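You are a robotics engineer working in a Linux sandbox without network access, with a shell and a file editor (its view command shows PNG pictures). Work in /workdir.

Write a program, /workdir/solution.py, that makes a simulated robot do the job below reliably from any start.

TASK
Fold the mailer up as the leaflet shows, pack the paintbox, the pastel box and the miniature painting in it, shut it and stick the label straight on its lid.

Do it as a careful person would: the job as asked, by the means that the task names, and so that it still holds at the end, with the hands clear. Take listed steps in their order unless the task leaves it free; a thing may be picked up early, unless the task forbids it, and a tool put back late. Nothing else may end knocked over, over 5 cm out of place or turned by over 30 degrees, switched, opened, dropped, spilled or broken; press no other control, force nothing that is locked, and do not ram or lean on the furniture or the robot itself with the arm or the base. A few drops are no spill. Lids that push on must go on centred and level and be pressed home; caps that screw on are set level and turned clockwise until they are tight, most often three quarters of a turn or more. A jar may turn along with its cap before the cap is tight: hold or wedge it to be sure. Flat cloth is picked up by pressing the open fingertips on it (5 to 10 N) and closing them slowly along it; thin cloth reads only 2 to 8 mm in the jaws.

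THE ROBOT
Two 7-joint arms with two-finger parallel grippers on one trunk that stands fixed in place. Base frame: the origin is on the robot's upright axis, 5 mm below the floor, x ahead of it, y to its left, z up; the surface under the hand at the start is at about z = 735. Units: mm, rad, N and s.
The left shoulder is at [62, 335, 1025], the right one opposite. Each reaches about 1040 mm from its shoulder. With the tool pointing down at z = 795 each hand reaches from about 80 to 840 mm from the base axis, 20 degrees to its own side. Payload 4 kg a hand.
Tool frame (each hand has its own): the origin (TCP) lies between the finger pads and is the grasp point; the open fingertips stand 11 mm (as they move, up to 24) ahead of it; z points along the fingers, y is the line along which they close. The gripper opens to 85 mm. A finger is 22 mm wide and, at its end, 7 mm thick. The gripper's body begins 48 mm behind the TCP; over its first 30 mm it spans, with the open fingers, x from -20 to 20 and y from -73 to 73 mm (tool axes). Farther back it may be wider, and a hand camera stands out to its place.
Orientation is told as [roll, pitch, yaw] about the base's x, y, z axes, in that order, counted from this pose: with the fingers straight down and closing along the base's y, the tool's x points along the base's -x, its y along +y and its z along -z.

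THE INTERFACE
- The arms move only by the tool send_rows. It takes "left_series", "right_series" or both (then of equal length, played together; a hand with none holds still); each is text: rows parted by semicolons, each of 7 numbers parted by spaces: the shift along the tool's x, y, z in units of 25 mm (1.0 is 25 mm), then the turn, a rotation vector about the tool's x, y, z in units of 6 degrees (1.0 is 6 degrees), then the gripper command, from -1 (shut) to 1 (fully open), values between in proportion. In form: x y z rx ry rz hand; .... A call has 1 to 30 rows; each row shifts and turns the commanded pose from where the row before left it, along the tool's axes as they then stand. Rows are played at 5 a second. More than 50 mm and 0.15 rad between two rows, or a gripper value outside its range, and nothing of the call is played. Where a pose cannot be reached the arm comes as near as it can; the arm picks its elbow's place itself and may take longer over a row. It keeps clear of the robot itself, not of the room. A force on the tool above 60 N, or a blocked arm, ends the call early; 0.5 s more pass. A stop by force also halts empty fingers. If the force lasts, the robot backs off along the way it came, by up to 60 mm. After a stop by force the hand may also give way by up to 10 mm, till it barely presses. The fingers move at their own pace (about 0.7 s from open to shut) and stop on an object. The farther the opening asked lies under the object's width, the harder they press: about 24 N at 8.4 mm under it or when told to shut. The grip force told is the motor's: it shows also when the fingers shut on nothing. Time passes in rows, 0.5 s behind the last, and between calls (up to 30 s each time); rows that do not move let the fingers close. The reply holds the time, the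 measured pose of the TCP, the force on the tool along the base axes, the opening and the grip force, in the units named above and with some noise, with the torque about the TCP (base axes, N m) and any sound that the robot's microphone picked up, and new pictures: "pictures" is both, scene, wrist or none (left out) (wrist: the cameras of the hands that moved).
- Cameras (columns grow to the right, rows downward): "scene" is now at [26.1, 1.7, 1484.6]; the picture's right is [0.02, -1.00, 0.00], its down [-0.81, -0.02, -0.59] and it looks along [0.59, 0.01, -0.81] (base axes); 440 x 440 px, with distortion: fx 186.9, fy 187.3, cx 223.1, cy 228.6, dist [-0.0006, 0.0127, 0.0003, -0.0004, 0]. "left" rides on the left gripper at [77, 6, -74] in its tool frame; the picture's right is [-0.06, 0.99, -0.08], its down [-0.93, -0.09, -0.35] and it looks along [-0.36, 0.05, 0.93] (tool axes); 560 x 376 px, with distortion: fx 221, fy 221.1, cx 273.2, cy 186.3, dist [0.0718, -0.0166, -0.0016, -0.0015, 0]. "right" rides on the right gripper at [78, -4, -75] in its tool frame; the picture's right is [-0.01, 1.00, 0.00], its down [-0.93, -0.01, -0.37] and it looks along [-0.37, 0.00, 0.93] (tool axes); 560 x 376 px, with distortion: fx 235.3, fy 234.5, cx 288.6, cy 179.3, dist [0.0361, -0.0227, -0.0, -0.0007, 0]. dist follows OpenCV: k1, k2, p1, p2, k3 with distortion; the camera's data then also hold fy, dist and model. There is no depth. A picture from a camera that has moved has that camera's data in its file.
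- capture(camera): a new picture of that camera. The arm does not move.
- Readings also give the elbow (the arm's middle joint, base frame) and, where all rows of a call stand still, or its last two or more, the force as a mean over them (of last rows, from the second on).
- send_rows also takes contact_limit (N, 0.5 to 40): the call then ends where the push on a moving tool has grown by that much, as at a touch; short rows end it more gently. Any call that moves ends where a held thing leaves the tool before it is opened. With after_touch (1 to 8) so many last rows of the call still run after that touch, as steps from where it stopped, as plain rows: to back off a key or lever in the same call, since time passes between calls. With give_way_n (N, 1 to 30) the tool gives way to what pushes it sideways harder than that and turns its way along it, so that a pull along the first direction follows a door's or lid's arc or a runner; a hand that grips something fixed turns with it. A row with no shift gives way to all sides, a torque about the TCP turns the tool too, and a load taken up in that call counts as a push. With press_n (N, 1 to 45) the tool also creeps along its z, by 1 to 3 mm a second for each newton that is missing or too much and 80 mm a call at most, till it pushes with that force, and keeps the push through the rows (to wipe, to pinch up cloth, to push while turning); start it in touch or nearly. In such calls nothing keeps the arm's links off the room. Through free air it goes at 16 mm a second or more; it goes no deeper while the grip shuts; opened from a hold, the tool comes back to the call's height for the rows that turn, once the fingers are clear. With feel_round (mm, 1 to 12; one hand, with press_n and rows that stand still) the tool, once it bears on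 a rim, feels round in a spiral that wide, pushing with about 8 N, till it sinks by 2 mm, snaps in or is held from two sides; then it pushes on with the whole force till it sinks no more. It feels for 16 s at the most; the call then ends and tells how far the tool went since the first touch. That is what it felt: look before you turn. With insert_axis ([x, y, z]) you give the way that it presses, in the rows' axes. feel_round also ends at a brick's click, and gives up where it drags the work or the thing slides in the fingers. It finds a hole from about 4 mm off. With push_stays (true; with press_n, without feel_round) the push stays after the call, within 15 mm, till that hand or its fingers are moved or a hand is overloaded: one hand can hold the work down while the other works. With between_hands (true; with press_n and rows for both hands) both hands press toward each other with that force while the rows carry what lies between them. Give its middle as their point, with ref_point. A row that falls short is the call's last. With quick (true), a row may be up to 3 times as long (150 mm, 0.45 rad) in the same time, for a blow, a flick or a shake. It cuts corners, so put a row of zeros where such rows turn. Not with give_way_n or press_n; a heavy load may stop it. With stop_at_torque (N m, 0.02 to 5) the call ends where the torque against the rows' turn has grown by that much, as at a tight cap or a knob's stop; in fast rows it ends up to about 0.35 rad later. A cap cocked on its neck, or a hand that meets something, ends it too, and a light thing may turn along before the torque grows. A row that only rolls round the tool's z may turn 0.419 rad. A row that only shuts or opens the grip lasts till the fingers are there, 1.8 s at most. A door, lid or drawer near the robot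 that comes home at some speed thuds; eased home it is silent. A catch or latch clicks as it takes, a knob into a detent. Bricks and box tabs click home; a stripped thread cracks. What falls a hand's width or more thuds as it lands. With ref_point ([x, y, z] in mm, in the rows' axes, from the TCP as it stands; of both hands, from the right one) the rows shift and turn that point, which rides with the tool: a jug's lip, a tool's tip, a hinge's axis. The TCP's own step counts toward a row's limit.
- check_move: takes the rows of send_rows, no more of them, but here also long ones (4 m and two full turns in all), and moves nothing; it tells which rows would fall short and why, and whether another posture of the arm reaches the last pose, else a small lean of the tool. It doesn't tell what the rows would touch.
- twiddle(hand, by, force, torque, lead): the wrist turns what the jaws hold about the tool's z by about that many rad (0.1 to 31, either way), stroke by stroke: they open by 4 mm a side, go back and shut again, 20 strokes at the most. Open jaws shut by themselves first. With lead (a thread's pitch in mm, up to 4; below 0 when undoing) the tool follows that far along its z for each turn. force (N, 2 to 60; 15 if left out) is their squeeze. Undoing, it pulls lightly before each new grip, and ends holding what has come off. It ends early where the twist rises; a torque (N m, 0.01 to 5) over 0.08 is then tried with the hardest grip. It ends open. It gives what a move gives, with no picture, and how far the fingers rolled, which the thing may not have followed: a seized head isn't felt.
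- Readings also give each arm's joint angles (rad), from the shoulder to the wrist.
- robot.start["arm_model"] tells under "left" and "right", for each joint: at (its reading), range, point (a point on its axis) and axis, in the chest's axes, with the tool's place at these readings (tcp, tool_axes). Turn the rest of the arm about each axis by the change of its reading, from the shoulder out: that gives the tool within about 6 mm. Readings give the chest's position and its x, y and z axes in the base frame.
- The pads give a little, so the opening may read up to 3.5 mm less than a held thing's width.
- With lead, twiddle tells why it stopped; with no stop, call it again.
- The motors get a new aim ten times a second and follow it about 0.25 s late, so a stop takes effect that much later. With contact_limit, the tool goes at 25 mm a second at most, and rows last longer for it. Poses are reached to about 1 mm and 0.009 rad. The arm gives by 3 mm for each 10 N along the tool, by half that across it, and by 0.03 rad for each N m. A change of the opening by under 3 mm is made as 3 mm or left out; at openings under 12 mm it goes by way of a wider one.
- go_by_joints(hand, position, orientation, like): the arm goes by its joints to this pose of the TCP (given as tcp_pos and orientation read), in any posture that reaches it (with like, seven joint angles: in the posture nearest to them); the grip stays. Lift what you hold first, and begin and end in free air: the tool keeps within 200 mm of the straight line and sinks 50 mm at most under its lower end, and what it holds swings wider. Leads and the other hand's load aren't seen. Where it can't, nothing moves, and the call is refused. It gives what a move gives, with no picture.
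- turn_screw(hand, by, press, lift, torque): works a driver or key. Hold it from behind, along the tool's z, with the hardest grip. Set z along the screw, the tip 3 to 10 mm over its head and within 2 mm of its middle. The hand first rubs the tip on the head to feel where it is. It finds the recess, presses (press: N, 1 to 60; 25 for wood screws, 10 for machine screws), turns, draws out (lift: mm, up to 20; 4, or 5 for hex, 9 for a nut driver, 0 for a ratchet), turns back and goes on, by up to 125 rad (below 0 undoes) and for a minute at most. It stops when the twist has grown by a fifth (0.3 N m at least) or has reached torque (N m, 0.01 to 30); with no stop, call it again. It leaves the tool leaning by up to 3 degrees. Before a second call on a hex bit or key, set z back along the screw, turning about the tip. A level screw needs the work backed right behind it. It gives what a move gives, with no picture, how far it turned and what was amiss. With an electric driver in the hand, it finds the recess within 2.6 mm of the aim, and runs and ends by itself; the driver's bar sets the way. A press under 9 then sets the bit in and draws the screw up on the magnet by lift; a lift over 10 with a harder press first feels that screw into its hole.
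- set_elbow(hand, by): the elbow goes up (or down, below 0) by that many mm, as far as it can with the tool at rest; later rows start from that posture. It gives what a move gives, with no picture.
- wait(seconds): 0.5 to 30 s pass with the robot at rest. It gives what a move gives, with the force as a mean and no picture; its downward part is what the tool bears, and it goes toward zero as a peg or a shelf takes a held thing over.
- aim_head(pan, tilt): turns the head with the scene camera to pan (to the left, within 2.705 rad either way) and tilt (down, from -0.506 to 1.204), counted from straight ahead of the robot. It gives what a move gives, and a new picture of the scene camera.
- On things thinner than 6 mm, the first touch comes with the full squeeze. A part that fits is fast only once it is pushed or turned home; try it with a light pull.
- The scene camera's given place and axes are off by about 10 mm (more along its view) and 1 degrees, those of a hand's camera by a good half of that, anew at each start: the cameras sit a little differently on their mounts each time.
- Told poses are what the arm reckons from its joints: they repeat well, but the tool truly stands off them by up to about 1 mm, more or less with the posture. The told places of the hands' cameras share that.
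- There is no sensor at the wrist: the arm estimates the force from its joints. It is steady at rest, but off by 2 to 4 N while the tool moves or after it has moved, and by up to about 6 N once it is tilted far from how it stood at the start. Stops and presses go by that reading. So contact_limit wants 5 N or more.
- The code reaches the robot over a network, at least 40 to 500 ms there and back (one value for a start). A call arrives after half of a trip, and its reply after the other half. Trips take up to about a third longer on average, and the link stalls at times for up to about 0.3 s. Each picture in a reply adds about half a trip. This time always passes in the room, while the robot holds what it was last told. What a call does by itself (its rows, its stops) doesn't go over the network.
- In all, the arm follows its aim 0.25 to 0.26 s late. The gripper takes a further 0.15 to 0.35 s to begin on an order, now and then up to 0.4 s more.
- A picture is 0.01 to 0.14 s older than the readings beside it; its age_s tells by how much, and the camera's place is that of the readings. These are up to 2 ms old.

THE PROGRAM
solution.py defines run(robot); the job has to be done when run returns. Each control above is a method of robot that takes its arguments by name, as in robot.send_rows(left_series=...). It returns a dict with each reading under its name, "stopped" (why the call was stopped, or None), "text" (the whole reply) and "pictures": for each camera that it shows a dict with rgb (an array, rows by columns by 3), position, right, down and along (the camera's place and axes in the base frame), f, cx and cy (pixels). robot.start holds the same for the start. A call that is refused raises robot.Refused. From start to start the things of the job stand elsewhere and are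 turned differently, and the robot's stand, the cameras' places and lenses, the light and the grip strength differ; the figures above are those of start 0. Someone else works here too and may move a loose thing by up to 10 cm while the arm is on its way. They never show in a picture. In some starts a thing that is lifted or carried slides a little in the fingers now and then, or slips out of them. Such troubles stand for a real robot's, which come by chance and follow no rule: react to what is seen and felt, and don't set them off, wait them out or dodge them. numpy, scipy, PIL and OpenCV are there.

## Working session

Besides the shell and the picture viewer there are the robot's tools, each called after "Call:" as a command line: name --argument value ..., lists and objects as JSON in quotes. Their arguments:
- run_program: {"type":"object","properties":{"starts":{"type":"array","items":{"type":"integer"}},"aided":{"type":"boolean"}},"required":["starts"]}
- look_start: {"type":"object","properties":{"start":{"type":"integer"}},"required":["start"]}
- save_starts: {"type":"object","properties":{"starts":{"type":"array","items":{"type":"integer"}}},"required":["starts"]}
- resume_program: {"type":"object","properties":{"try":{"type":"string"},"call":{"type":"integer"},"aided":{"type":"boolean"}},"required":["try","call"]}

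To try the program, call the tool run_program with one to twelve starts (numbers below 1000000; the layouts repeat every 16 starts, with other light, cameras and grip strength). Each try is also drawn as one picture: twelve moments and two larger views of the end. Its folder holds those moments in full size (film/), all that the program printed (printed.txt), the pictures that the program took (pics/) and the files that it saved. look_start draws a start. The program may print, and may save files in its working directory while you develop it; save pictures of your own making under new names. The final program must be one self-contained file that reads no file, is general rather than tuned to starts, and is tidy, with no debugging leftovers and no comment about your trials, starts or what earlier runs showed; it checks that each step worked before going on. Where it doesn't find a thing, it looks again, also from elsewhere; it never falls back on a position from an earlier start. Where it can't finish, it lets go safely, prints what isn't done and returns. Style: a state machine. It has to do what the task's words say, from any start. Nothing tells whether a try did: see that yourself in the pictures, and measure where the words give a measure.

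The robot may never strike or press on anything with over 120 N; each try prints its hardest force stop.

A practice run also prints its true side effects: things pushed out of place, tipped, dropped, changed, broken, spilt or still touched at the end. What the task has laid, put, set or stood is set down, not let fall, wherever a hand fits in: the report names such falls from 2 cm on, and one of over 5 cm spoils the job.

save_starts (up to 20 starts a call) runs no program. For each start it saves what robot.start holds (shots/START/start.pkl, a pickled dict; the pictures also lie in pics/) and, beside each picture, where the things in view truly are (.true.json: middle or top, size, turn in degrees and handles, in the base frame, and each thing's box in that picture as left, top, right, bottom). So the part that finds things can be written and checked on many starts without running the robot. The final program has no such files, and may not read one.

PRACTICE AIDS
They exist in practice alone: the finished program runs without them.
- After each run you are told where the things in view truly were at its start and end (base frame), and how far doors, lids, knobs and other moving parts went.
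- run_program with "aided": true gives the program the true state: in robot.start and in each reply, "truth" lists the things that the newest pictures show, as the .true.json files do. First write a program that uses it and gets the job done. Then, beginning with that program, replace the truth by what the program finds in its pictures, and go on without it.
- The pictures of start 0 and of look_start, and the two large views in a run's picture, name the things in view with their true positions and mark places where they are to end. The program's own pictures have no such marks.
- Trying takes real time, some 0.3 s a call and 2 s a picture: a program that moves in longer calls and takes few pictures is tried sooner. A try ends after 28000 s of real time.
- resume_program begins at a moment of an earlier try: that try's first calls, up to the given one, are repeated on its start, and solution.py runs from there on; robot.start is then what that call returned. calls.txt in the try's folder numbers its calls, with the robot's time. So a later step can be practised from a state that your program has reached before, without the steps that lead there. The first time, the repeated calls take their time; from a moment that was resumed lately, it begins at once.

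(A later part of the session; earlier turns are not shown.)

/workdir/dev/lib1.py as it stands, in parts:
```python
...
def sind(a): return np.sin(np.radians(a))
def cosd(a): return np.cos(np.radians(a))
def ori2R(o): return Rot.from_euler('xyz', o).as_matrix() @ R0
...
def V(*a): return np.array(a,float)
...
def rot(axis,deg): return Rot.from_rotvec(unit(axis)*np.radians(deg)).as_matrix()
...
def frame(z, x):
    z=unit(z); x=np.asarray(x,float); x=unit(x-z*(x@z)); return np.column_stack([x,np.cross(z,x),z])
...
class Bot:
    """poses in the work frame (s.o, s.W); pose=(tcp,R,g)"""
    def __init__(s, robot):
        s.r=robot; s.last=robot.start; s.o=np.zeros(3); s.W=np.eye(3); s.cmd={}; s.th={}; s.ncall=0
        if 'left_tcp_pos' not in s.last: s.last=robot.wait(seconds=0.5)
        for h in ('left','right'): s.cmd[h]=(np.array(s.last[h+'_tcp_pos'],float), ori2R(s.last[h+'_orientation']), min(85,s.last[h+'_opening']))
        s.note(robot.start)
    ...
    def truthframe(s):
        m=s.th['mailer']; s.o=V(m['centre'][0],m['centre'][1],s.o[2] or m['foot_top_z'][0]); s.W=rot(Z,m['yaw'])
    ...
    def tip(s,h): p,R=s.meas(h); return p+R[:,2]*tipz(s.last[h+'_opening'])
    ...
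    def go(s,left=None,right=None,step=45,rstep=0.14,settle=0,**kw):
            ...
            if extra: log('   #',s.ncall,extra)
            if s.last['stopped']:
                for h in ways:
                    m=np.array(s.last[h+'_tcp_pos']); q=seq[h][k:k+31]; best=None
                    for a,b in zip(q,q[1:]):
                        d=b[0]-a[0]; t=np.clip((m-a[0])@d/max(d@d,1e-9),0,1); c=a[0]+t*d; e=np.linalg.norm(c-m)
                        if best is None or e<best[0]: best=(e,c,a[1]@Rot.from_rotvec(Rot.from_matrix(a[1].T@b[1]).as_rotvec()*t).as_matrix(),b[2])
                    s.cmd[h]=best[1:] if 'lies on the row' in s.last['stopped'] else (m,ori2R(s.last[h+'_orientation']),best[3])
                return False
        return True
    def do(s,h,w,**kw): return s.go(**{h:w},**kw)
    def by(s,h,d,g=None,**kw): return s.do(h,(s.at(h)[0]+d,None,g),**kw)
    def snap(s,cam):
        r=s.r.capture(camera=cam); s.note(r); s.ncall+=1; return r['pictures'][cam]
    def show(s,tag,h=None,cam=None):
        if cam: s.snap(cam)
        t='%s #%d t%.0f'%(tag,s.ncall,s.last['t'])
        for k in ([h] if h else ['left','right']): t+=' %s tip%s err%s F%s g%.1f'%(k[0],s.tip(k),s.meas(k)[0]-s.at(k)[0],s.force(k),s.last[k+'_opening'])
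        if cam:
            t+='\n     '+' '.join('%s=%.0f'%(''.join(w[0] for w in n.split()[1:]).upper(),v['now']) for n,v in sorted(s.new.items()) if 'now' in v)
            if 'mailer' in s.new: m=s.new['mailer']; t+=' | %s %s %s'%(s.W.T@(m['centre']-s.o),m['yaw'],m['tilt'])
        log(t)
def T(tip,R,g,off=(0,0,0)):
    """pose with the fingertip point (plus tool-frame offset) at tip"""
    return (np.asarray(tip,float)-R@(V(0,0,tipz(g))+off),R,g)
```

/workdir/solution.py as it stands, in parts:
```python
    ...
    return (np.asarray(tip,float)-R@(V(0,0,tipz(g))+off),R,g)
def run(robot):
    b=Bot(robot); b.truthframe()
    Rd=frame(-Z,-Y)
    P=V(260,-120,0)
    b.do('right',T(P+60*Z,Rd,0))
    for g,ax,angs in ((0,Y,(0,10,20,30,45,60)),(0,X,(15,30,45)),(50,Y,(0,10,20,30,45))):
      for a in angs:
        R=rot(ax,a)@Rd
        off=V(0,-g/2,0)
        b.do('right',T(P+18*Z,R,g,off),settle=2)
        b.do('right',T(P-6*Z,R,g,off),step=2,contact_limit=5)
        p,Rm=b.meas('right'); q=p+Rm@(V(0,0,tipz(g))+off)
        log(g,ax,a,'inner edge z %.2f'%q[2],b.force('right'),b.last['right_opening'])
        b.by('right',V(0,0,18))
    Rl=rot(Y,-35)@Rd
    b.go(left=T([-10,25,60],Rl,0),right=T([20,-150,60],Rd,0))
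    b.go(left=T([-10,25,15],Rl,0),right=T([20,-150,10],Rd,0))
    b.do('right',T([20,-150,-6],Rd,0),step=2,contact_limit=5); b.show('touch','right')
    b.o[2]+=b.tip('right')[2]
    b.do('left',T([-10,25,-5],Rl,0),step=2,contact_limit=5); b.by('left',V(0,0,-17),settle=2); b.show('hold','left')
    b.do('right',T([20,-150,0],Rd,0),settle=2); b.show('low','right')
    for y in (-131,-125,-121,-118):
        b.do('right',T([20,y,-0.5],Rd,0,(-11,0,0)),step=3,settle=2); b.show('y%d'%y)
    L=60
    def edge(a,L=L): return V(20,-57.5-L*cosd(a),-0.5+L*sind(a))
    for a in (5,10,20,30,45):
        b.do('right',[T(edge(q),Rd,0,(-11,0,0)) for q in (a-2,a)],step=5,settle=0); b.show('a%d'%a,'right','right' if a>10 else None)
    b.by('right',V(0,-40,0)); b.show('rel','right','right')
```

Call:
run_program --starts '[13]' --aided true

```text
start 13: the program ran to its end; ended at 114 s after 63 calls; force stops 0; side effects: none; picture: runs/006_start13/film.png
truly, at the start (base frame, mm): mailer middle [481.0, -44.0, 729.0], turned -90.0 degrees; paintbox middle [386.0, 335.0, 735.0], turned 157.0 degrees; mailer inside top [485.0, -44.0, 731.0], turned -90.0 degrees; pastel box middle [543.0, 290.0, 736.0], turned 163.0 degrees; miniature painting middle [665.0, 156.0, 735.0], turned -76.0 degrees; label middle [646.0, -337.0, 803.0], turned -49.0 degrees; leaflet middle [825.0, 358.0, 860.0], turned -90.0 degrees; mailer right wall top middle [481.0, -215.0, 729.0], turned to 0.0 degrees (shut 90.0, open 0.0); mailer right outer wall middle [481.0, -177.0, 729.0], turned to -0.0 degrees (shut 90.0, open 0.0); mailer right inner wall middle [481.0, -253.0, 729.0], turned to 0.0 degrees (shut 90.0, open 0.0); mailer right back ear middle [572.0, -164.0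, 729.0], turned to 0.0 degrees (shut 90.0, open 0.0); mailer right front ear middle [390.0, -164.0, 729.0], turned to -0.0 degrees (shut 90.0, open 0.0); label feeder middle [673.0, -314.0, 765.0], turned -49.0 degrees; mailer left inner wall middle [481.0, 166.0, 729.0], turned to 0.0 degrees (shut 90.0, open 0.0); mailer right lid wing middle [664.0, -156.0, 729.0], turned to 0.0 degrees (shut 90.0, open 0.0); mailer back wall middle [574.0, -43.0, 729.0], turned to -0.0 degrees (shut 90.0, open 0.0)
truly, at the end (base frame, mm): mailer middle [481.0, -44.0, 729.0], turned -90.0 degrees; paintbox middle [386.0, 335.0, 735.0], turned 157.0 degrees; mailer inside top [485.0, -44.0, 731.0], turned -90.0 degrees; pastel box middle [543.0, 290.0, 736.0], turned 163.0 degrees; miniature painting middle [665.0, 156.0, 735.0], turned -76.0 degrees; label middle [646.0, -337.0, 803.0], turned -49.0 degrees; mailer back wall middle [574.0, -43.0, 729.0], turned to -0.0 degrees (shut 90.0, open 0.0); mailer left outer wall middle [481.0, 90.0, 729.0], turned to -0.0 degrees (shut 90.0, open 0.0); mailer left back ear middle [572.0, 77.0, 729.0], turned to 0.0 degrees (shut 90.0, open 0.0); mailer front wall middle [389.0, -44.0, 729.0], turned to 0.0 degrees (shut 90.0, open 0.0); mailer left wall top middle [481.0, 128.0, 729.0], turned to 0.0 degrees (shut 90.0, open 0.0); mailer left front ear middle [390.0, 77.0, 729.0], turned to -0.0 degrees (shut 90.0, open 0.0); mailer right back ear middle [572.0, -164.0, 729.0], turned to 0.0 degrees (shut 90.0, open 0.0); mailer right outer wall middle [481.0, -177.0, 729.0], turned to -0.0 degrees (shut 90.0, open 0.0); mailer lid middle [664.0, -43.0, 729.0], turned to -0.0 degrees (shut 90.0, open 0.0); mailer left lid wing middle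 [664.0, 70.0, 729.0], turned to 0.0 degrees (shut 90.0, open 0.0)
truly, parts that move: mailer right wall top turns from 90 (shut) to 0 (open) degrees: 0 at the start, 0 to 0 on the way, 0 at the end; mailer right outer wall turns from 90 (shut) to 0 (open) degrees: -0 at the start, -0 to -0 on the way, -0 at the end; mailer right inner wall turns from 90 (shut) to 0 (open) degrees: 0 at the start, 0 to 0 on the way, 0 at the end; mailer right back ear turns from 90 (shut) to 0 (open) degrees: 0 at the start, 0 to 0 on the way, 0 at the end; mailer right front ear turns from 90 (shut) to 0 (open) degrees: -0 at the start, -0 to -0 on the way, -0 at the end; mailer left inner wall turns from 90 (shut) to 0 (open) degrees: 0 at the start, 0 to 0 on the way, 0 at the end; mailer right lid wing turns from 90 (shut) to 0 (open) degrees: 0 at the start, 0 to 0 on the way, 0 at the end; mailer back wall turns from 90 (shut) to 0 (open) degrees: -0 at the start, -0 to -0 on the way, -0 at the end
```

```bash
cd /workdir; cat $(ls -d runs/* | tail -1)/log.txt
```

```text
0 [0. 1. 0.] 0 inner edge z -0.22 [ 0.9 -1.6  1.1] 0.0
0 [0. 1. 0.] 10 inner edge z 0.34 [-1.  -1.   1.5] 0.0
0 [0. 1. 0.] 20 inner edge z 1.11 [ 0.1 -0.9  2. ] 0.0
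0 [0. 1. 0.] 30 inner edge z 2.02 [-0.1 -0.4  1.6] 0.0
0 [0. 1. 0.] 45 inner edge z 2.91 [-0.2 -1.1  0.7] 0.0
0 [0. 1. 0.] 60 inner edge z 10.33 [-0.5 -1.4  1.7] 0.0
   # 20 ['right hand out of reach, approached as far as the arm can: row 8 (row 8: joint 4 at its end (1 is at the shoulder); short by 3.0 mm and 0.105 rad)']
0 [1. 0. 0.] 15 inner edge z 2.60 [-0.3 -0.2  1.2] 0.0
   # 23 ['right hand out of reach, approached as far as the arm can: row 1 (row 1: joint 4 at its end (1 is at the shoulder); short by 4.0 mm and 0.122 rad)']
   # 24 ['right hand out of reach, approached as far as the arm can: row 6 (row 6: joint 4 at its end (1 is at the shoulder); short by 4.0 mm and 0.0 rad)']
0 [1. 0. 0.] 30 inner edge z 10.76 [-0.6  0.8  0.5] 0.0
   # 26 ['right hand out of reach, approached as far as the arm can: row 1 (row 1: joint 4 at its end (1 is at the shoulder); short by 3.0 mm and 0.105 rad)']
   # 27 ['right hand out of reach, approached as far as the arm can: row 4 (row 4: joint 4 at its end (1 is at the shoulder); short by 4.0 mm and 0.0 rad)']
0 [1. 0. 0.] 45 inner edge z 24.16 [-0.2 -1.1  0.3] 0.0
50 [0. 1. 0.] 0 inner edge z 24.60 [-0.6 -0.7  1.2] 49.9
50 [0. 1. 0.] 10 inner edge z 24.48 [-1.4 -1.2  0.7] 49.9
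50 [0. 1. 0.] 20 inner edge z 24.00 [-0.1 -0.8  2.1] 49.9
50 [0. 1. 0.] 30 inner edge z 24.59 [-0.1 -0.7  1.1] 49.9
50 [0. 1. 0.] 45 inner edge z 24.86 [ 0.5 -0.6  2.1] 49.9
touch #46 t87 r tip[  25.7 -141.5   75.1] err[ 8.5 20.9 77.5] F[ 0.5 -1.4  1.2] g0.0
hold #48 t96 l tip[-10.6  24.8 -23.1] err[-0.5 -0.1 -1.1] F[ 0.5 -0.6  1.3] g0.0
low #49 t97 r tip[ 34.9 -99.4  68.9] err[17.7 62.9 65.3] F[ 0.2 -1.4  0.9] g0.0
y-131 #50 t99 l tip[-10.5  24.9 -22.8] err[-0.4  0.  -0.8] F[ 0.6 -0.6  1.6] g0.0 r tip[ 33.8 -92.9  64.6] err[16.7 61.5 61.5] F[ 0.  -1.7  0.8] g0.0
y-125 #51 t101 l tip[-10.5  24.8 -22.8] err[-0.4 -0.1 -0.8] F[ 0.6 -0.5  1.6] g0.0 r tip[ 33.8 -88.5  61.5] err[16.7 59.9 58.4] F[ 0.4 -2.3  0.7] g0.0
y-121 #52 t102 l tip[-10.5  24.8 -22.8] err[-0.4 -0.1 -0.8] F[ 0.5 -0.5  1.6] g0.0 r tip[ 32.7 -84.3  59.5] err[15.6 60.1 56.4] F[ 0.  -2.5  0.1] g0.0
y-118 #53 t104 l tip[-10.5  24.8 -22.8] err[-0.4 -0.1 -0.8] F[ 0.5 -0.5  1.6] g0.0 r tip[ 32.7 -81.9  58.5] err[15.6 59.5 55.4] F[ 0.4 -2.   0.1] g0.0
a5 #54 t105 r tip[ 32.7 -79.1  62.1] err[15.6 61.6 53.7] F[ 0.8 -1.6  0.4] g0.0
a10 #55 t106 r tip[ 33.4 -75.4  66.8] err[16.3 64.5 53.3] F[ 0.8 -0.7 -0.1] g0.0
a20 #57 t108 r tip[ 34.2 -67.7  73.2] err[17.1 69.5 49.6] F[ 1.1 -1.6 -0.1] g0.0
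     BW=-0 FW=0 LBE=0 LFE=-0 LOW=-0 LWT=0 L=-0 RBE=0 RFE=-0 ROW=-0 | [  0.    0.  -74.1] -90.0 0
a30 #59 t109 r tip[ 35.3 -59.1  79.6] err[18.2 73.8 46.5] F[ 1.1 -1.4  0.2] g0.0
     BW=-0 FW=0 LBE=0 LFE=-0 LLW=0 LOW=-0 LWT=0 L=-0 RBE=0 ROW=-0 | [  0.    0.  -74.1] -90.0 0
a45 #61 t112 r tip[ 36.  -44.5  84.9] err[18.9 78.8 39.4] F[ 0.9 -1.2  0.1] g0.0
     BW=-0 FW=0 LBE=0 LFE=-0 LLW=0 LOW=-0 LWT=0 L=-0 RBE=0 ROW=-0 | [  0.    0.  -74.1] -90.0 0
rel #63 t113 r tip[ 40.2 -78.5 105.2] err[23.  84.7 59.8] F[ 0.6 -1.1  1.1] g0.0
     BW=-0 FW=0 LBE=0 LFE=-0 LLW=0 LOW=-0 LWT=0 L=-0 RBE=0 ROW=-0 | [  0.    0.  -74.1] -90.0 0
```

```bash
cd /workdir && python3 - <<'E'
s=open('dev/lib1.py').read()
s=s.replace("""                return False
        return True""","""                return False
            for h in ways:
                if h+' hand out of reach' in s.last['text']:
                    s.cmd[h]=(np.array(s.last[h+'_tcp_pos']),ori2R(s.last[h+'_orientation']),s.cmd[h][2]); seq[h][min(k+30,N)]=s.cmd[h]
        return True""")
open('dev/lib1.py','w').write(s)
t=open('solution.py').read(); t=t[t.index('def run(robot)'):]
t=t.replace("((0,Y,(0,10,20,30,45,60)),(0,X,(15,30,45)),(50,Y,(0,10,20,30,45)))","((50,Y,(0,10,20,30,45,55)),)").replace("P=V(260,-120,0)","P=V(260,-100,0)")
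open('solution.py','w').write(s+t)
E
```

```text
(no output)
```

Call:
run_program --starts '[13]' --aided true

```text
start 13: the program ran to its end; ended at 64 s after 39 calls; force stops 0; side effects: art box is still touched; picture: runs/007_start13/film.png
truly, at the start (base frame, mm): mailer middle [481.0, -44.0, 729.0], turned -90.0 degrees; paintbox middle [386.0, 335.0, 735.0], turned 157.0 degrees; mailer inside top [485.0, -44.0, 731.0], turned -90.0 degrees; pastel box middle [543.0, 290.0, 736.0], turned 163.0 degrees; miniature painting middle [665.0, 156.0, 735.0], turned -76.0 degrees; label middle [646.0, -337.0, 803.0], turned -49.0 degrees; leaflet middle [825.0, 358.0, 860.0], turned -90.0 degrees; mailer right wall top middle [481.0, -215.0, 729.0], turned to 0.0 degrees (shut 90.0, open 0.0); mailer right outer wall middle [481.0, -177.0, 729.0], turned to -0.0 degrees (shut 90.0, open 0.0); mailer right inner wall middle [481.0, -253.0, 729.0], turned to 0.0 degrees (shut 90.0, open 0.0); mailer right back ear middle [572.0, -164.0, 729.0], turned to 0.0 degrees (shut 90.0, open 0.0); mailer right front ear middle [390.0, -164.0, 729.0], turned to -0.0 degrees (shut 90.0, open 0.0); label feeder middle [673.0, -314.0, 765.0], turned -49.0 degrees; mailer left inner wall middle [481.0, 166.0, 729.0], turned to 0.0 degrees (shut 90.0, open 0.0); mailer right lid wing middle [664.0, -156.0, 729.0], turned to 0.0 degrees (shut 90.0, open 0.0); mailer back wall middle [574.0, -43.0, 729.0], turned to -0.0 degrees (shut 90.0, open 0.0)
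truly, at the end (base frame, mm): mailer middle [486.0, -45.0, 729.0], turned -89.0 degrees; paintbox middle [386.0, 335.0, 735.0], turned 157.0 degrees; mailer inside top [490.0, -45.0, 731.0], turned -89.0 degrees; pastel box middle [543.0, 290.0, 736.0], turned 163.0 degrees; miniature painting middle [665.0, 156.0, 735.0], turned -76.0 degrees; label middle [646.0, -337.0, 803.0], turned -49.0 degrees; mailer back wall middle [579.0, -43.0, 729.0], turned to 0.0 degrees (shut 90.0, open 0.0); mailer front wall middle [394.0, -46.0, 729.0], turned to -0.0 degrees (shut 90.0, open 0.0); mailer left outer wall middle [485.0, 89.0, 729.0], turned to 0.0 degrees (shut 90.0, open 0.0); mailer left back ear middle [576.0, 77.0, 729.0], turned to 0.0 degrees (shut 90.0, open 0.0); mailer right front ear middle [397.0, -166.0, 729.0], turned to 0.0 degrees (shut 90.0, open 0.0); mailer left wall top middle [484.0, 127.0, 729.0], turned to -0.0 degrees (shut 90.0, open 0.0); mailer left front ear middle [394.0, 75.0, 729.0], turned to 0.0 degrees (shut 90.0, open 0.0); mailer right outer wall middle [488.0, -178.0, 729.0], turned to 0.0 degrees (shut 90.0, open 0.0); mailer lid middle [670.0, -42.0, 729.0], turned to -0.0 degrees (shut 90.0, open 0.0); mailer left lid wing middle [668.0, 71.0, 729.0], turned to 0.0 degrees (shut 90.0, open 0.0)
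truly, parts that move: mailer right wall top turns from 90 (shut) to 0 (open) degrees: 0 at the start, 0 to 0 on the way, 0 at the end; mailer right outer wall turns from 90 (shut) to 0 (open) degrees: -0 at the start, -0 to -0 on the way, 0 at the end; mailer right inner wall turns from 90 (shut) to 0 (open) degrees: 0 at the start, 0 to 0 on the way, 0 at the end; mailer right back ear turns from 90 (shut) to 0 (open) degrees: 0 at the start, 0 to 0 on the way, 0 at the end; mailer right front ear turns from 90 (shut) to 0 (open) degrees: -0 at the start, -0 to -0 on the way, 0 at the end; mailer left inner wall turns from 90 (shut) to 0 (open) degrees: 0 at the start, 0 to 0 on the way, 0 at the end; mailer right lid wing turns from 90 (shut) to 0 (open) degrees: 0 at the start, 0 to 0 on the way, 0 at the end; mailer back wall turns from 90 (shut) to 0 (open) degrees: -0 at the start, -0 to -0 on the way, 0 at the end
```

```bash
cd /workdir; cat $(ls -d runs/* | tail -1)/log.txt
```

```text
50 [0. 1. 0.] 0 inner edge z -0.06 [ 0.2 -2.1  0.7] 49.9
50 [0. 1. 0.] 10 inner edge z 0.65 [-0.1 -1.   0. ] 49.9
50 [0. 1. 0.] 20 inner edge z 1.52 [ 0.4 -1.4  1.6] 49.9
50 [0. 1. 0.] 30 inner edge z 2.16 [-1.3 -0.8  2.1] 49.9
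50 [0. 1. 0.] 45 inner edge z 3.90 [-0.6 -0.8  1.3] 49.9
50 [0. 1. 0.] 55 inner edge z 5.70 [-0.2 -1.5  2.1] 49.9
touch #22 t43 r tip[  19.6 -150.5   -0.1] err[-0.4 -0.5  0. ] F[-0.2 -0.2  1.2] g0.0
hold #24 t47 l tip[-8.7 25.9  4.3] err[ 1.   0.9 15.4] F[-4.9 -7.4 28.1] g0.0
low #25 t48 r tip[  19.5 -150.6    0.2] err[-0.5 -0.7  0.2] F[-0.4 -0.1  0.6] g0.0
y-131 #26 t50 l tip[-8.6 25.9  4.3] err[ 1.1  0.9 15.4] F[-4.5 -7.2 28.6] g0.0 r tip[  20.  -142.4    0. ] err[-0.  -0.4  0.5] F[ 0.7 -1.2  3. ] g0.0
y-125 #27 t52 l tip[-8.6 26.1  4.3] err[ 1.1  1.  15.4] F[-4.5 -7.1 28.5] g0.0 r tip[  18.9 -137.7   -0. ] err[-1.1 -1.7  0.5] F[ 0.6 -3.5  3.6] g0.0
y-121 #28 t53 l tip[-8.6 26.8  4.4] err[ 1.1  1.7 15.5] F[-3.7 -6.  28. ] g0.0 r tip[  19.4 -136.7   -0.2] err[-0.6 -4.6  0.3] F[ 0.3 -7.7  4.3] g0.0
y-118 #29 t54 l tip[-8.7 28.3  4.5] err[ 1.   3.1 15.6] F[-3.2 -4.1 26.8] g0.0 r tip[  19.6 -134.8    0. ] err[-0.4 -5.6  0.5] F[  1.4 -10.5   5.6] g0.0
a5 #30 t56 r tip[  20.3 -132.8    3.4] err[ 0.3 -4.3 -1.3] F[-0.  -7.1 -0.3] g0.0
a10 #31 t57 r tip[  20.2 -132.2    8.2] err[ 0.2 -4.4 -1.7] F[ 0.4 -7.8 -0.3] g0.0
a20 #33 t58 r tip[  19.  -125.2   20.3] err[-1.  -0.4  0.3] F[-0.2 -1.   1. ] g0.0
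     BW=0 FW=-0 LBE=0 LFE=0 LOW=0 LWT=-0 L=-0 RBE=0 RFE=0 ROW=0 | [1.  5.  1.1] -89.0 0
a30 #35 t60 r tip[  19.1 -120.9   29.1] err[-0.9 -0.5 -0.4] F[-0.9 -2.  -0.1] g0.0
     BW=0 FW=-0 LBE=0 LFE=0 LOW=0 LWT=-0 L=-0 RBE=0 RFE=0 ROW=0 | [1.  5.  1.1] -89.0 0
a45 #37 t62 r tip[  19.8 -110.9   41.9] err[-0.2 -0.1 -0. ] F[-0.8 -1.7 -0.2] g0.0
     BW=0 FW=-0 LBE=0 LFE=0 LOW=0 LWT=-0 L=-0 RBE=0 RFE=0 ROW=0 | [1.  5.  1.1] -89.0 0
rel #39 t64 r tip[  19.8 -150.9   42.4] err[-0.2 -0.2  0.5] F[ 0.6 -0.1  0. ] g0.0
     BW=0 FW=-0 LBE=0 LFE=0 LOW=0 LWT=-0 L=-0 RBE=0 RFE=0 ROW=0 | [1.  5.  1.1] -89.0 0
```

```bash
cd /workdir && cat dev/lib1.py > solution.py; cat >> solution.py <<'E'
def run(robot):
    b=Bot(robot); b.truthframe()
    Rd=frame(-Z,-Y)
    Rl=rot(Y,-35)@Rd
    b.go(left=T([-10,15,60],Rl,0),right=T([20,-150,60],Rd,0))
    b.go(left=T([-10,15,15],Rl,0),right=T([20,-150,10],Rd,0))
    b.do('right',T([20,-150,-6],Rd,0),step=2,contact_limit=5); b.show('touch','right')
    b.o[2]+=b.tip('right')[2]
    b.do('left',T([-10,15,-5],Rl,0),step=2,contact_limit=5); b.by('left',V(0,0,-17),settle=2); b.show('hold','left')
    O=(-11,0,0)
    b.do('right',T([20,-132,-0.5],Rd,0,O),settle=2); b.show('low','right')
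    def edge(a,L=60): return V(20,-57.5-L*cosd(a),-0.5+L*sind(a))
    b.do('right',[T(edge(q),Rd,0,O) for q in (0,0,0,15,30,45)],step=45); b.show('a45','right','right')
    b.show('a45','right','right')
    b.by('right',V(0,-40,0)); b.show('rel','right','right')
    # side, finger face
    b.do('right',[T([20,-170,60],Rd,0),T([270,0,60],Rd,0)])
    Rs=frame(-Z,X)
    b.do('right',[T([270,0,60],Rs,0),T([270,0,8],Rs,0)])
    b.do('right',T([270,0,-6],Rs,0),step=2,contact_limit=5); b.show('touch','right')
    def edge(a,L=137): return V(98+L*cosd(a),0,-0.5+L*sind(a))
    b.do('right',T([250,0,-0.5],Rs,0,O),settle=2); b.show('low','right')
    b.do('right',[T(edge(q),Rs,0,O) for q in (0,0,0,7,15,30,45)],step=45); b.show('a45','right','right')
    b.show('a45','right','right')
    b.by('right',V(60,0,0)); b.show('rel','right','right')
E
```

```text
(no output)
```

Call:
run_program --starts '[13]' --aided true

```text
start 13: the program crashed; ended at 32 s after 15 calls; force stops 0; side effects: art box is still touched; picture: runs/008_start13/film.png
truly, at the start (base frame, mm): mailer middle [481.0, -44.0, 729.0], turned -90.0 degrees; paintbox middle [386.0, 335.0, 735.0], turned 157.0 degrees; mailer inside top [485.0, -44.0, 731.0], turned -90.0 degrees; pastel box middle [543.0, 290.0, 736.0], turned 163.0 degrees; miniature painting middle [665.0, 156.0, 735.0], turned -76.0 degrees; label middle [646.0, -337.0, 803.0], turned -49.0 degrees; leaflet middle [825.0, 358.0, 860.0], turned -90.0 degrees; mailer right wall top middle [481.0, -215.0, 729.0], turned to 0.0 degrees (shut 90.0, open 0.0); mailer right outer wall middle [481.0, -177.0, 729.0], turned to -0.0 degrees (shut 90.0, open 0.0); mailer right inner wall middle [481.0, -253.0,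 729.0], turned to 0.0 degrees (shut 90.0, open 0.0); mailer right back ear middle [572.0, -164.0, 729.0], turned to 0.0 degrees (shut 90.0, open 0.0); mailer right front ear middle [390.0, -164.0, 729.0], turned to -0.0 degrees (shut 90.0, open 0.0); label feeder middle [673.0, -314.0, 765.0], turned -49.0 degrees; mailer left inner wall middle [481.0, 166.0, 729.0], turned to 0.0 degrees (shut 90.0, open 0.0); mailer right lid wing middle [664.0, -156.0, 729.0], turned to 0.0 degrees (shut 90.0, open 0.0); mailer back wall middle [574.0, -43.0, 729.0], turned to -0.0 degrees (shut 90.0, open 0.0)
truly, at the end (base frame, mm): mailer middle [486.0, -45.0, 729.0], turned -89.0 degrees; paintbox middle [386.0, 335.0, 735.0], turned 157.0 degrees; mailer inside top [490.0, -45.0, 731.0], turned -89.0 degrees; pastel box middle [543.0, 290.0, 736.0], turned 163.0 degrees; miniature painting middle [665.0, 156.0, 735.0], turned -76.0 degrees; label middle [646.0, -337.0, 803.0], turned -49.0 degrees; mailer back wall middle [579.0, -44.0, 729.0], turned to 0.0 degrees (shut 90.0, open 0.0); mailer right inner wall middle [489.0, -254.0, 729.0], turned to -0.0 degrees (shut 90.0, open 0.0); mailer front wall middle [394.0, -46.0, 729.0], turned to 0.1 degrees (shut 90.0, open 0.0); mailer left outer wall middle [484.0, 89.0, 729.0], turned to 0.0 degrees (shut 90.0, open 0.0); mailer left back ear middle [576.0, 77.0, 729.0], turned to 0.0 degrees (shut 90.0, open 0.0); mailer right wall top middle [489.0, -217.0, 729.0], turned to -0.0 degrees (shut 90.0, open 0.0); mailer left front ear middle [393.0, 75.0, 729.0], turned to 0.0 degrees (shut 90.0, open 0.0); mailer left wall top middle [484.0, 127.0, 729.0], turned to -0.0 degrees (shut 90.0, open 0.0); mailer right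 outer wall middle [488.0, -178.0, 729.0], turned to 0.0 degrees (shut 90.0, open 0.0); mailer right back ear middle [579.0, -164.0, 729.0], turned to 0.0 degrees (shut 90.0, open 0.0)
truly, parts that move: mailer right wall top turns from 90 (shut) to 0 (open) degrees: 0 at the start, 0 to 0 on the way, -0 at the end; mailer right outer wall turns from 90 (shut) to 0 (open) degrees: -0 at the start, -0 to -0 on the way, 0 at the end; mailer right inner wall turns from 90 (shut) to 0 (open) degrees: 0 at the start, 0 to 0 on the way, -0 at the end; mailer right back ear turns from 90 (shut) to 0 (open) degrees: 0 at the start, 0 to 0 on the way, 0 at the end; mailer right front ear turns from 90 (shut) to 0 (open) degrees: -0 at the start, -0 to -0 on the way, 0 at the end; mailer left inner wall turns from 90 (shut) to 0 (open) degrees: 0 at the start, 0 to 0 on the way, 0 at the end; mailer right lid wing turns from 90 (shut) to 0 (open) degrees: 0 at the start, 0 to 0 on the way, 0 at the end; mailer back wall turns from 90 (shut) to 0 (open) degrees: -0 at the start, -0 to -0 on the way, 0 at the end
Traceback (most recent call last):
  File "solution.py", line 105, in run
    b.do('right',T([270,0,-6],Rs,0),step=2,contact_limit=5); b.show('touch','right')
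    ~~~~^^^^^^^^^^^^^^^^^^^^^^^^^^^^^^^^^^^^^^^^^^^^^^^^^^^
  File "solution.py", line 71, in do
    def do(s,h,w,**kw): return s.go(**{h:w},**kw)
                               ~~~~^^^^^^^^^^^^^^
  File "solution.py", line 54, in go
    s.last=s.r.send_rows(**arg,**kw); s.note(s.last); s.ncall+=1
           ~~~~~~~~~~~~~^^^^^^^^^^^^
Refused: row 1 steps farther than a row can; nothing moved
```

```bash
cd /workdir; cat $(ls -d runs/* | tail -1)/log.txt
```

```text
touch #3 t7 r tip[  18.8 -149.5   -0.1] err[-1.2  0.5  0. ] F[-0.6 -2.   1.3] g0.0
hold #5 t11 l tip[-9.  16.   4.6] err[ 0.8  1.  15.9] F[-5.3 -7.  28.6] g0.0
low #6 t13 r tip[  19.2 -142.9   -0.2] err[-0.8  0.1  0.3] F[-0.  -1.7  0.9] g0.0
a45 #8 t15 r tip[  19.4 -111.    41.2] err[-0.6 -0.1 -0.7] F[ 0.1 -1.6 -0.1] g0.0
     BW=-0 FW=0 LBE=0 LFE=0 LOW=0 LWT=-0 L=0 RBE=0 RFE=0 ROW=0 | [1.  5.  1.1] -89.0 0
a45 #9 t15 r tip[  19.4 -111.    41.2] err[-0.6 -0.1 -0.7] F[ 0.1 -1.6 -0.1] g0.0
     BW=-0 FW=0 LBE=0 LFE=0 LOW=0 LWT=-0 L=0 RBE=0 RFE=0 ROW=0 | [1.  5.  1.1] -89.0 0
rel #11 t17 r tip[  19.6 -151.2   41.2] err[-0.4 -0.4 -0.7] F[ 0.5 -1.5  0.1] g0.0
     BW=-0 FW=0 LBE=0 LFE=0 LOW=0 LWT=-0 L=0 RBE=0 RFE=0 ROW=0 | [1.  5.  1.1] -89.0 0
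   # 13 ['right hand out of reach, approached as far as the arm can: row 10 (row 10: joint 6, 7 at its end (1 is at the shoulder); short by 0.0 mm and 0.14 rad)']
   # 14 ['right hand out of reach, approached as far as the arm can: row 28 (row 28: joint 6, 7 at its end (1 is at the shoulder); short by 4.0 mm and 0.017 rad)']
```

```bash
cd /workdir && python3 - <<'E'
s=open('dev/lib1.py').read()
s=s.replace("s.cmd[h][2]); seq[h][min(k+30,N)]=s.cmd[h]","s.cmd[h][2]); return False").replace("'%s=%.0f'","'%s=%.1f'").replace("if 'now' in v)","if 'now' in v and (abs(v['now'])>0.05 or s.all))").replace("s.ncall=0","s.ncall=0; s.all=False")
open('dev/lib1.py','w').write(s)
E
cat dev/lib1.py > solution.py; cat >> solution.py <<'E'
def run(robot):
    b=Bot(robot); b.truthframe()
    Rd=frame(-Z,-Y)
    Rl=rot(Y,-35)@Rd
    b.go(left=T([-10,15,60],Rl,0),right=T([40,-150,60],Rd,0))
    b.go(left=T([-10,15,15],Rl,0),right=T([40,-150,10],Rd,0))
    b.do('right',T([40,-150,-6],Rd,0),step=2,contact_limit=5); b.show('touch','right')
    b.o[2]+=b.tip('right')[2]
    b.do('left',T([-10,15,-5],Rl,0),step=2,contact_limit=5); b.by('left',V(0,0,-17),settle=2); b.show('hold','left')
    O=(-11,0,0)
    b.do('right',T([40,-132,-0.5],Rd,0,O),settle=2); b.show('low','right')
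    b.do('right',T([40,-121,-0.5],Rd,0,O),settle=2); b.show('push','right','right')
    for z in (1,2,3,4,4,4,5,6,7,8,9,10,12,14):
        b.do('right',T([40,-121+z*z/140,z],Rd,0,O),settle=2); b.show('z%d'%z,'right','right')
    # finger's back
    R2=frame(-Z,-X)
    b.do('right',[T([40,-150,20],Rd,0),T([40,-150,20],R2,0),T([40,-134,-0.5],R2,0)],settle=2); b.show('low','right')
    for y in (-131,-129,-127,-125,-123): b.do('right',T([40,y,-0.5],R2,0),settle=2); b.show('y%d'%y,'right')
    for z in (1,2,3,4,5,6,8,10,12,14):
        b.do('right',T([40,-123+z*z/140,z],R2,0),settle=2); b.show('z%d'%z,'right','right')
E
```

```text
(no output)
```

Call:
run_program --starts '[13]' --aided true

```text
start 13: the program ran to its end; ended at 69 s after 62 calls; force stops 0; side effects: art box is still touched; art box front is still touched; picture: runs/009_start13/film.png
truly, at the start (base frame, mm): mailer middle [481.0, -44.0, 729.0], turned -90.0 degrees; paintbox middle [386.0, 335.0, 735.0], turned 157.0 degrees; mailer inside top [485.0, -44.0, 731.0], turned -90.0 degrees; pastel box middle [543.0, 290.0, 736.0], turned 163.0 degrees; miniature painting middle [665.0, 156.0, 735.0], turned -76.0 degrees; label middle [646.0, -337.0, 803.0], turned -49.0 degrees; leaflet middle [825.0, 358.0, 860.0], turned -90.0 degrees; mailer right wall top middle [481.0, -215.0, 729.0], turned to 0.0 degrees (shut 90.0, open 0.0); mailer right outer wall middle [481.0, -177.0, 729.0], turned to -0.0 degrees (shut 90.0, open 0.0); mailer right inner wall middle [481.0, -253.0, 729.0], turned to 0.0 degrees (shut 90.0, open 0.0); mailer right back ear middle [572.0, -164.0, 729.0], turned to 0.0 degrees (shut 90.0, open 0.0); mailer right front ear middle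 [390.0, -164.0, 729.0], turned to -0.0 degrees (shut 90.0, open 0.0); label feeder middle [673.0, -314.0, 765.0], turned -49.0 degrees; mailer left inner wall middle [481.0, 166.0, 729.0], turned to 0.0 degrees (shut 90.0, open 0.0); mailer right lid wing middle [664.0, -156.0, 729.0], turned to 0.0 degrees (shut 90.0, open 0.0); mailer back wall middle [574.0, -43.0, 729.0], turned to -0.0 degrees (shut 90.0, open 0.0)
truly, at the end (base frame, mm): mailer middle [486.0, -45.0, 729.0], turned -89.0 degrees; paintbox middle [386.0, 335.0, 735.0], turned 157.0 degrees; pastel box middle [543.0, 290.0, 736.0], turned 163.0 degrees; miniature painting middle [665.0, 156.0, 735.0], turned -76.0 degrees; label middle [646.0, -337.0, 803.0], turned -49.0 degrees; mailer front wall middle [394.0, -47.0, 736.0], turned to 10.5 degrees (shut 90.0, open 0.0); mailer back wall middle [578.0, -44.0, 729.0], turned to 0.0 degrees (shut 90.0, open 0.0); mailer right front ear middle [397.0, -167.0, 735.0], turned to 0.0 degrees (shut 90.0, open 0.0); mailer left outer wall middle [483.0, 88.0, 729.0], turned to 0.0 degrees (shut 90.0, open 0.0); mailer left back ear middle [575.0, 77.0, 729.0], turned to 0.0 degrees (shut 90.0, open 0.0); mailer left front ear middle [393.0, 74.0, 735.0], turned to 0.0 degrees (shut 90.0, open 0.0); mailer left wall top middle [483.0, 127.0, 729.0], turned to -0.0 degrees (shut 90.0, open 0.0); mailer right outer wall middle [488.0, -179.0, 729.0], turned to 0.0 degrees (shut 90.0, open 0.0); mailer right back ear middle [579.0, -164.0, 729.0], turned to 0.0 degrees (shut 90.0, open 0.0); mailer lid middle [669.0, -42.0, 729.0], turned to -0.0 degrees (shut 90.0, open 0.0); mailer left inner wall middle [482.0, 164.0, 729.0], turned to -0.0 degrees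 (shut 90.0, open 0.0)
truly, parts that move: mailer right wall top turns from 90 (shut) to 0 (open) degrees: 0 at the start, 0 to 0 on the way, 0 at the end; mailer right outer wall turns from 90 (shut) to 0 (open) degrees: -0 at the start, -0 to -0 on the way, 0 at the end; mailer right inner wall turns from 90 (shut) to 0 (open) degrees: 0 at the start, 0 to 0 on the way, 0 at the end; mailer right back ear turns from 90 (shut) to 0 (open) degrees: 0 at the start, 0 to 0 on the way, 0 at the end; mailer right front ear turns from 90 (shut) to 0 (open) degrees: -0 at the start, -0 to -0 on the way, 0 at the end; mailer left inner wall turns from 90 (shut) to 0 (open) degrees: 0 at the start, 0 to 0 on the way, -0 at the end; mailer right lid wing turns from 90 (shut) to 0 (open) degrees: 0 at the start, 0 to 0 on the way, 0 at the end; mailer back wall turns from 90 (shut) to 0 (open) degrees: -0 at the start, -0 to -0 on the way, 0 at the end
```

```bash
cd /workdir; cat $(ls -d runs/* | tail -1)/log.txt | sed -z 's/\n     / /g'
```

```text
touch #3 t6 r tip[  40.2 -150.2   -0.2] err[ 0.2 -0.2  0. ] F[ 0.4 -1.3  1.7] g0.0
hold #5 t10 l tip[-9.2 15.9  4.5] err[ 0.5  0.9 15.7] F[-5.3 -5.6 27.9] g0.0
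low #6 t12 r tip[  39.5 -144.1   -0. ] err[-0.5 -1.1  0.5] F[-0.1 -1.8  0.9] g0.0
push #8 t13 r tip[  39.8 -135.6    0. ] err[-0.2 -3.5  0.5] F[-0.1 -7.6  2.5] g0.0  | [1.  3.  1.2] -90.0 0
z1 #10 t15 r tip[  39.8 -135.7    0.4] err[-0.2 -3.5 -0.6] F[-0.3 -6.5 -0.3] g0.0 FW=0.4 | [1.  3.  1.2] -90.0 0
z2 #12 t17 r tip[  39.7 -135.4    0.9] err[-0.3 -3.2 -1.1] F[-0.4 -6.6 -0.4] g0.0 FW=0.9 | [1.  3.  1.2] -90.0 0
z3 #14 t18 r tip[  39.8 -135.4    2.3] err[-0.2 -3.3 -0.7] F[-0.6 -6.5 -0.8] g0.0 FW=1.9 | [1.  3.  1.2] -90.0 0
z4 #16 t20 r tip[  39.8 -135.3    2.5] err[-0.2 -3.2 -1.5] F[-0.7 -6.6 -0.8] g0.0 FW=2.2 | [1.  3.  1.2] -90.0 0
z4 #18 t22 r tip[  39.9 -135.2    2.5] err[-0.1 -3.1 -1.5] F[-0.6 -6.5 -0.8] g0.0 FW=2.2 | [1.  3.  1.2] -90.0 0
z4 #20 t24 r tip[  39.9 -135.2    2.5] err[-0.1 -3.1 -1.5] F[-0.5 -6.5 -0.8] g0.0 FW=2.2 | [1.  3.  1.2] -90.0 0
z5 #22 t26 r tip[  40.  -135.2    3.7] err[-0.  -3.2 -1.3] F[ 0.6 -6.1 -1.1] g0.0 FW=3.0 | [1.  3.  1.2] -90.0 0
z6 #24 t28 r tip[  39.8 -135.2    5. ] err[-0.2 -3.3 -1. ] F[-0.2 -6.3 -1.1] g0.0 FW=4.0 | [1.  3.  1.2] -90.0 0
z7 #26 t30 r tip[  39.6 -134.9    6. ] err[-0.4 -3.1 -1. ] F[ 0.9 -6.  -1. ] g0.0 FW=4.2 | [1.  3.  1.2] -90.0 0
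z8 #28 t31 r tip[  39.7 -132.3    8.3] err[-0.3 -0.8  0.3] F[ 0.7 -2.2  0.2] g0.0 FW=0.8 | [1.  3.  1.2] -90.0 0
z9 #30 t33 r tip[  39.4 -131.4    9.5] err[-0.6  0.   0.5] F[ 0.7 -1.9  0.2] g0.0 FW=0.8 | [1.  3.  1.2] -90.0 0
z10 #32 t35 r tip[  39.3 -131.8    9.7] err[-0.7 -0.5 -0.3] F[ 0.7 -1.9  0.1] g0.0 FW=0.8 | [1.  3.  1.2] -90.0 0
z12 #34 t37 r tip[  39.  -131.8   12.5] err[-1.  -0.8  0.5] F[ 0.3 -1.7  0.3] g0.0 FW=0.8 | [1.  3.  1.2] -90.0 0
z14 #36 t39 r tip[  39.  -131.    13.9] err[-1.  -0.4 -0.1] F[ 0.2 -1.4  0.6] g0.0 FW=0.8 | [1.  3.  1.2] -90.0 0
low #37 t43 r tip[  39.2 -134.5   -0.1] err[-0.8 -0.4  0.4] F[ 0.9 -1.3  2.7] g0.0
y-131 #38 t45 r tip[  38.6 -132.6    0.1] err[-1.4 -1.5  0.6] F[ 0.4 -2.5  3.2] g0.0
y-129 #39 t46 r tip[  39.6 -130.2    0. ] err[-0.3 -1.1  0.5] F[ 0.1 -3.   3.4] g0.0
y-127 #40 t48 r tip[  39.7 -129.9   -0.1] err[-0.3 -2.8  0.4] F[ 0.4 -6.1  4.4] g0.0
y-125 #41 t49 r tip[  39.4 -129.6   -0.1] err[-0.6 -4.5  0.4] F[ 0.  -7.2  2.9] g0.0
y-123 #42 t50 r tip[  39.7 -128.9    0. ] err[-0.3 -5.7  0.5] F[ 0.3 -9.6  3.2] g0.0
z1 #44 t52 r tip[  40.6 -127.8   -0.1] err[ 0.6 -4.6 -1.1] F[ 0.7 -8.6  1.1] g0.0 FW=0.6 | [1.  4.  1.2] -89.0 0
z2 #46 t54 r tip[  40.6 -127.9    0.5] err[ 0.6 -4.7 -1.5] F[ 0.7 -7.3  0.1] g0.0 FW=1.2 | [1.  4.  1.2] -89.0 0
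z3 #48 t56 r tip[  40.5 -127.7    1.3] err[ 0.5 -4.6 -1.7] F[ 0.4 -8.2  0.2] g0.0 FW=1.6 | [1.  4.  1.2] -89.0 0
z4 #50 t57 r tip[  40.6 -127.7    2.7] err[ 0.6 -4.6 -1.3] F[ 0.4 -8.2  0.1] g0.0 FW=2.8 | [1.  4.  1.2] -89.0 0
z5 #52 t59 r tip[  40.6 -127.8    3.2] err[ 0.6 -4.8 -1.8] F[ 0.6 -7.1 -0.2] g0.0 FW=3.3 | [1.  4.  1.2] -89.0 0
z6 #54 t61 r tip[  40.5 -127.5    4. ] err[ 0.5 -4.6 -2. ] F[ 0.6 -7.9 -0.2] g0.0 FW=3.9 | [1.  5.  1.2] -89.0 0
z8 #56 t63 r tip[  40.8 -127.     6.1] err[ 0.7 -4.3 -1.9] F[ 0.9 -7.5 -0.8] g0.0 FW=5.7 | [1.  5.  1.2] -89.0 0
z10 #58 t65 r tip[  40.8 -127.1    7.4] err[ 0.7 -4.6 -2.6] F[ 1.  -7.2 -1.1] g0.0 FW=6.9 | [1.  5.  1.2] -89.0 0
z12 #60 t67 r tip[  40.8 -126.8    9.7] err[ 0.7 -4.6 -2.3] F[ 1.  -7.2 -1.1] g0.0 FW=8.5 | [1.  5.  1.2] -89.0 0
z14 #62 t68 r tip[  41.  -126.3   11.9] err[ 0.9 -4.5 -2.1] F[ 0.5 -6.9 -1.4] g0.0 FW=10.5 | [1.  5.  1.2] -89.0 0
```

```bash
cd /workdir && tail -2 runs/009_start13/calls.txt; cat dev/lib1.py > solution.py; cat >> solution.py <<'E'
def run(robot):
    b=Bot(robot); b.o=V(481,-44,727.8); b.W=rot(Z,-90)
    Rd=frame(-Z,-Y); R2=frame(-Z,-X)
    p,R,g=T([40,-123+1.4,14],R2,0); b.cmd['right']=(b.o+b.W@p,b.W@R,0)
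    def edge(a,L): return V(40,-52.5-5.5-L*cosd(a),2+L*sind(a))
    for a in (13,16,20,25,30,40,50):
        b.do('right',T(edge(a,64.5),R2,0),settle=2); b.show('a%d'%a,'right','right')
    b.do('right',T([40,-140,45],R2,0),step=15,settle=2); b.show('rel','right','right')
    R3=rot(X,35)@R2
    for a in (70,90,120):
        b.do('right',[T([40,-140,45],R3,0),T([40,-140,4],R3,0),T([40,-105,4],R3,0)],step=20)
        b.do('right',[T(edge(q,50),rot(X,max(0,35-q/2))@R2,0) for q in list(range(10,a+1,10))],step=10,settle=2); b.show('a%d'%a,'right','right')
        for d in (4,8,14,20):
            b.do('right',T(edge(a-d,50),R2,0),settle=2); b.show(' back%d'%d,'right','right')
        b.do('right',T([40,-140,45],R2,0),step=15,settle=2); b.show('rel','right','right')
        robot.wait(seconds=10); b.show('rel+10','right','right')
E
```

```text
61 68.5 s send_rows
62 68.8 s capture
```

Call:
resume_program --try "009_start13" --call 62 --aided true

```text
start 13: the program ran to its end; ended at 174 s after 61 calls; force stops 0; side effects: art box is still touched; picture: runs/010_start13/film.png
truly, at the start (base frame, mm): mailer middle [481.0, -44.0, 729.0], turned -90.0 degrees; paintbox middle [386.0, 335.0, 735.0], turned 157.0 degrees; mailer inside top [485.0, -44.0, 731.0], turned -90.0 degrees; pastel box middle [543.0, 290.0, 736.0], turned 163.0 degrees; miniature painting middle [665.0, 156.0, 735.0], turned -76.0 degrees; label middle [646.0, -337.0, 803.0], turned -49.0 degrees; leaflet middle [825.0, 358.0, 860.0], turned -90.0 degrees; mailer right wall top middle [481.0, -215.0, 729.0], turned to 0.0 degrees (shut 90.0, open 0.0); mailer right outer wall middle [481.0, -177.0, 729.0], turned to -0.0 degrees (shut 90.0, open 0.0); mailer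 right inner wall middle [481.0, -253.0, 729.0], turned to 0.0 degrees (shut 90.0, open 0.0); mailer right back ear middle [572.0, -164.0, 729.0], turned to 0.0 degrees (shut 90.0, open 0.0); mailer right front ear middle [390.0, -164.0, 729.0], turned to -0.0 degrees (shut 90.0, open 0.0); label feeder middle [673.0, -314.0, 765.0], turned -49.0 degrees; mailer left inner wall middle [481.0, 166.0, 729.0], turned to 0.0 degrees (shut 90.0, open 0.0); mailer right lid wing middle [664.0, -156.0, 729.0], turned to 0.0 degrees (shut 90.0, open 0.0); mailer back wall middle [574.0, -43.0, 729.0], turned to -0.0 degrees (shut 90.0, open 0.0)
truly, at the end (base frame, mm): mailer middle [486.0, -46.0, 729.0], turned -89.0 degrees; paintbox middle [386.0, 335.0, 735.0], turned 157.0 degrees; mailer inside top [490.0, -46.0, 731.0], turned -89.0 degrees; pastel box middle [543.0, 290.0, 736.0], turned 163.0 degrees; miniature painting middle [665.0, 156.0, 735.0], turned -76.0 degrees; label middle [646.0, -337.0, 803.0], turned -49.0 degrees; mailer back wall middle [579.0, -44.0, 729.0], turned to 0.0 degrees (shut 90.0, open 0.0); mailer front wall middle [394.0, -47.0, 729.0], turned to 0.0 degrees (shut 90.0, open 0.0); mailer left outer wall middle [483.0, 88.0, 729.0], turned to 0.0 degrees (shut 90.0, open 0.0); mailer right front ear middle [397.0, -168.0, 730.0], turned to 1.1 degrees (shut 90.0, open 0.0); mailer left back ear middle [575.0, 77.0, 729.0], turned to 0.0 degrees (shut 90.0, open 0.0); mailer left front ear middle [393.0, 73.0, 730.0], turned to 0.7 degrees (shut 90.0, open 0.0); mailer left wall top middle [483.0, 126.0, 729.0], turned to -0.0 degrees (shut 90.0, open 0.0); mailer right outer wall middle [489.0, -179.0, 729.0], turned to 0.0 degrees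 (shut 90.0, open 0.0); mailer right back ear middle [579.0, -165.0, 729.0], turned to 0.0 degrees (shut 90.0, open 0.0); mailer lid middle [669.0, -42.0, 729.0], turned to -0.0 degrees (shut 90.0, open 0.0)
truly, parts that move: mailer right wall top turns from 90 (shut) to 0 (open) degrees: 0 at the start, 0 to 0 on the way, -0 at the end; mailer right outer wall turns from 90 (shut) to 0 (open) degrees: -0 at the start, -0 to -0 on the way, 0 at the end; mailer right inner wall turns from 90 (shut) to 0 (open) degrees: 0 at the start, 0 to 0 on the way, 0 at the end; mailer right back ear turns from 90 (shut) to 0 (open) degrees: 0 at the start, 0 to 0 on the way, 0 at the end; mailer right front ear turns from 90 (shut) to 0 (open) degrees: -0 at the start, -0 to 1.1 on the way, 1.1 at the end; mailer left inner wall turns from 90 (shut) to 0 (open) degrees: 0 at the start, 0 to 0 on the way, 0 at the end; mailer right lid wing turns from 90 (shut) to 0 (open) degrees: 0 at the start, 0 to 0 on the way, 0 at the end; mailer back wall turns from 90 (shut) to 0 (open) degrees: -0 at the start, -0 to -0 on the way, 0 at the end
```

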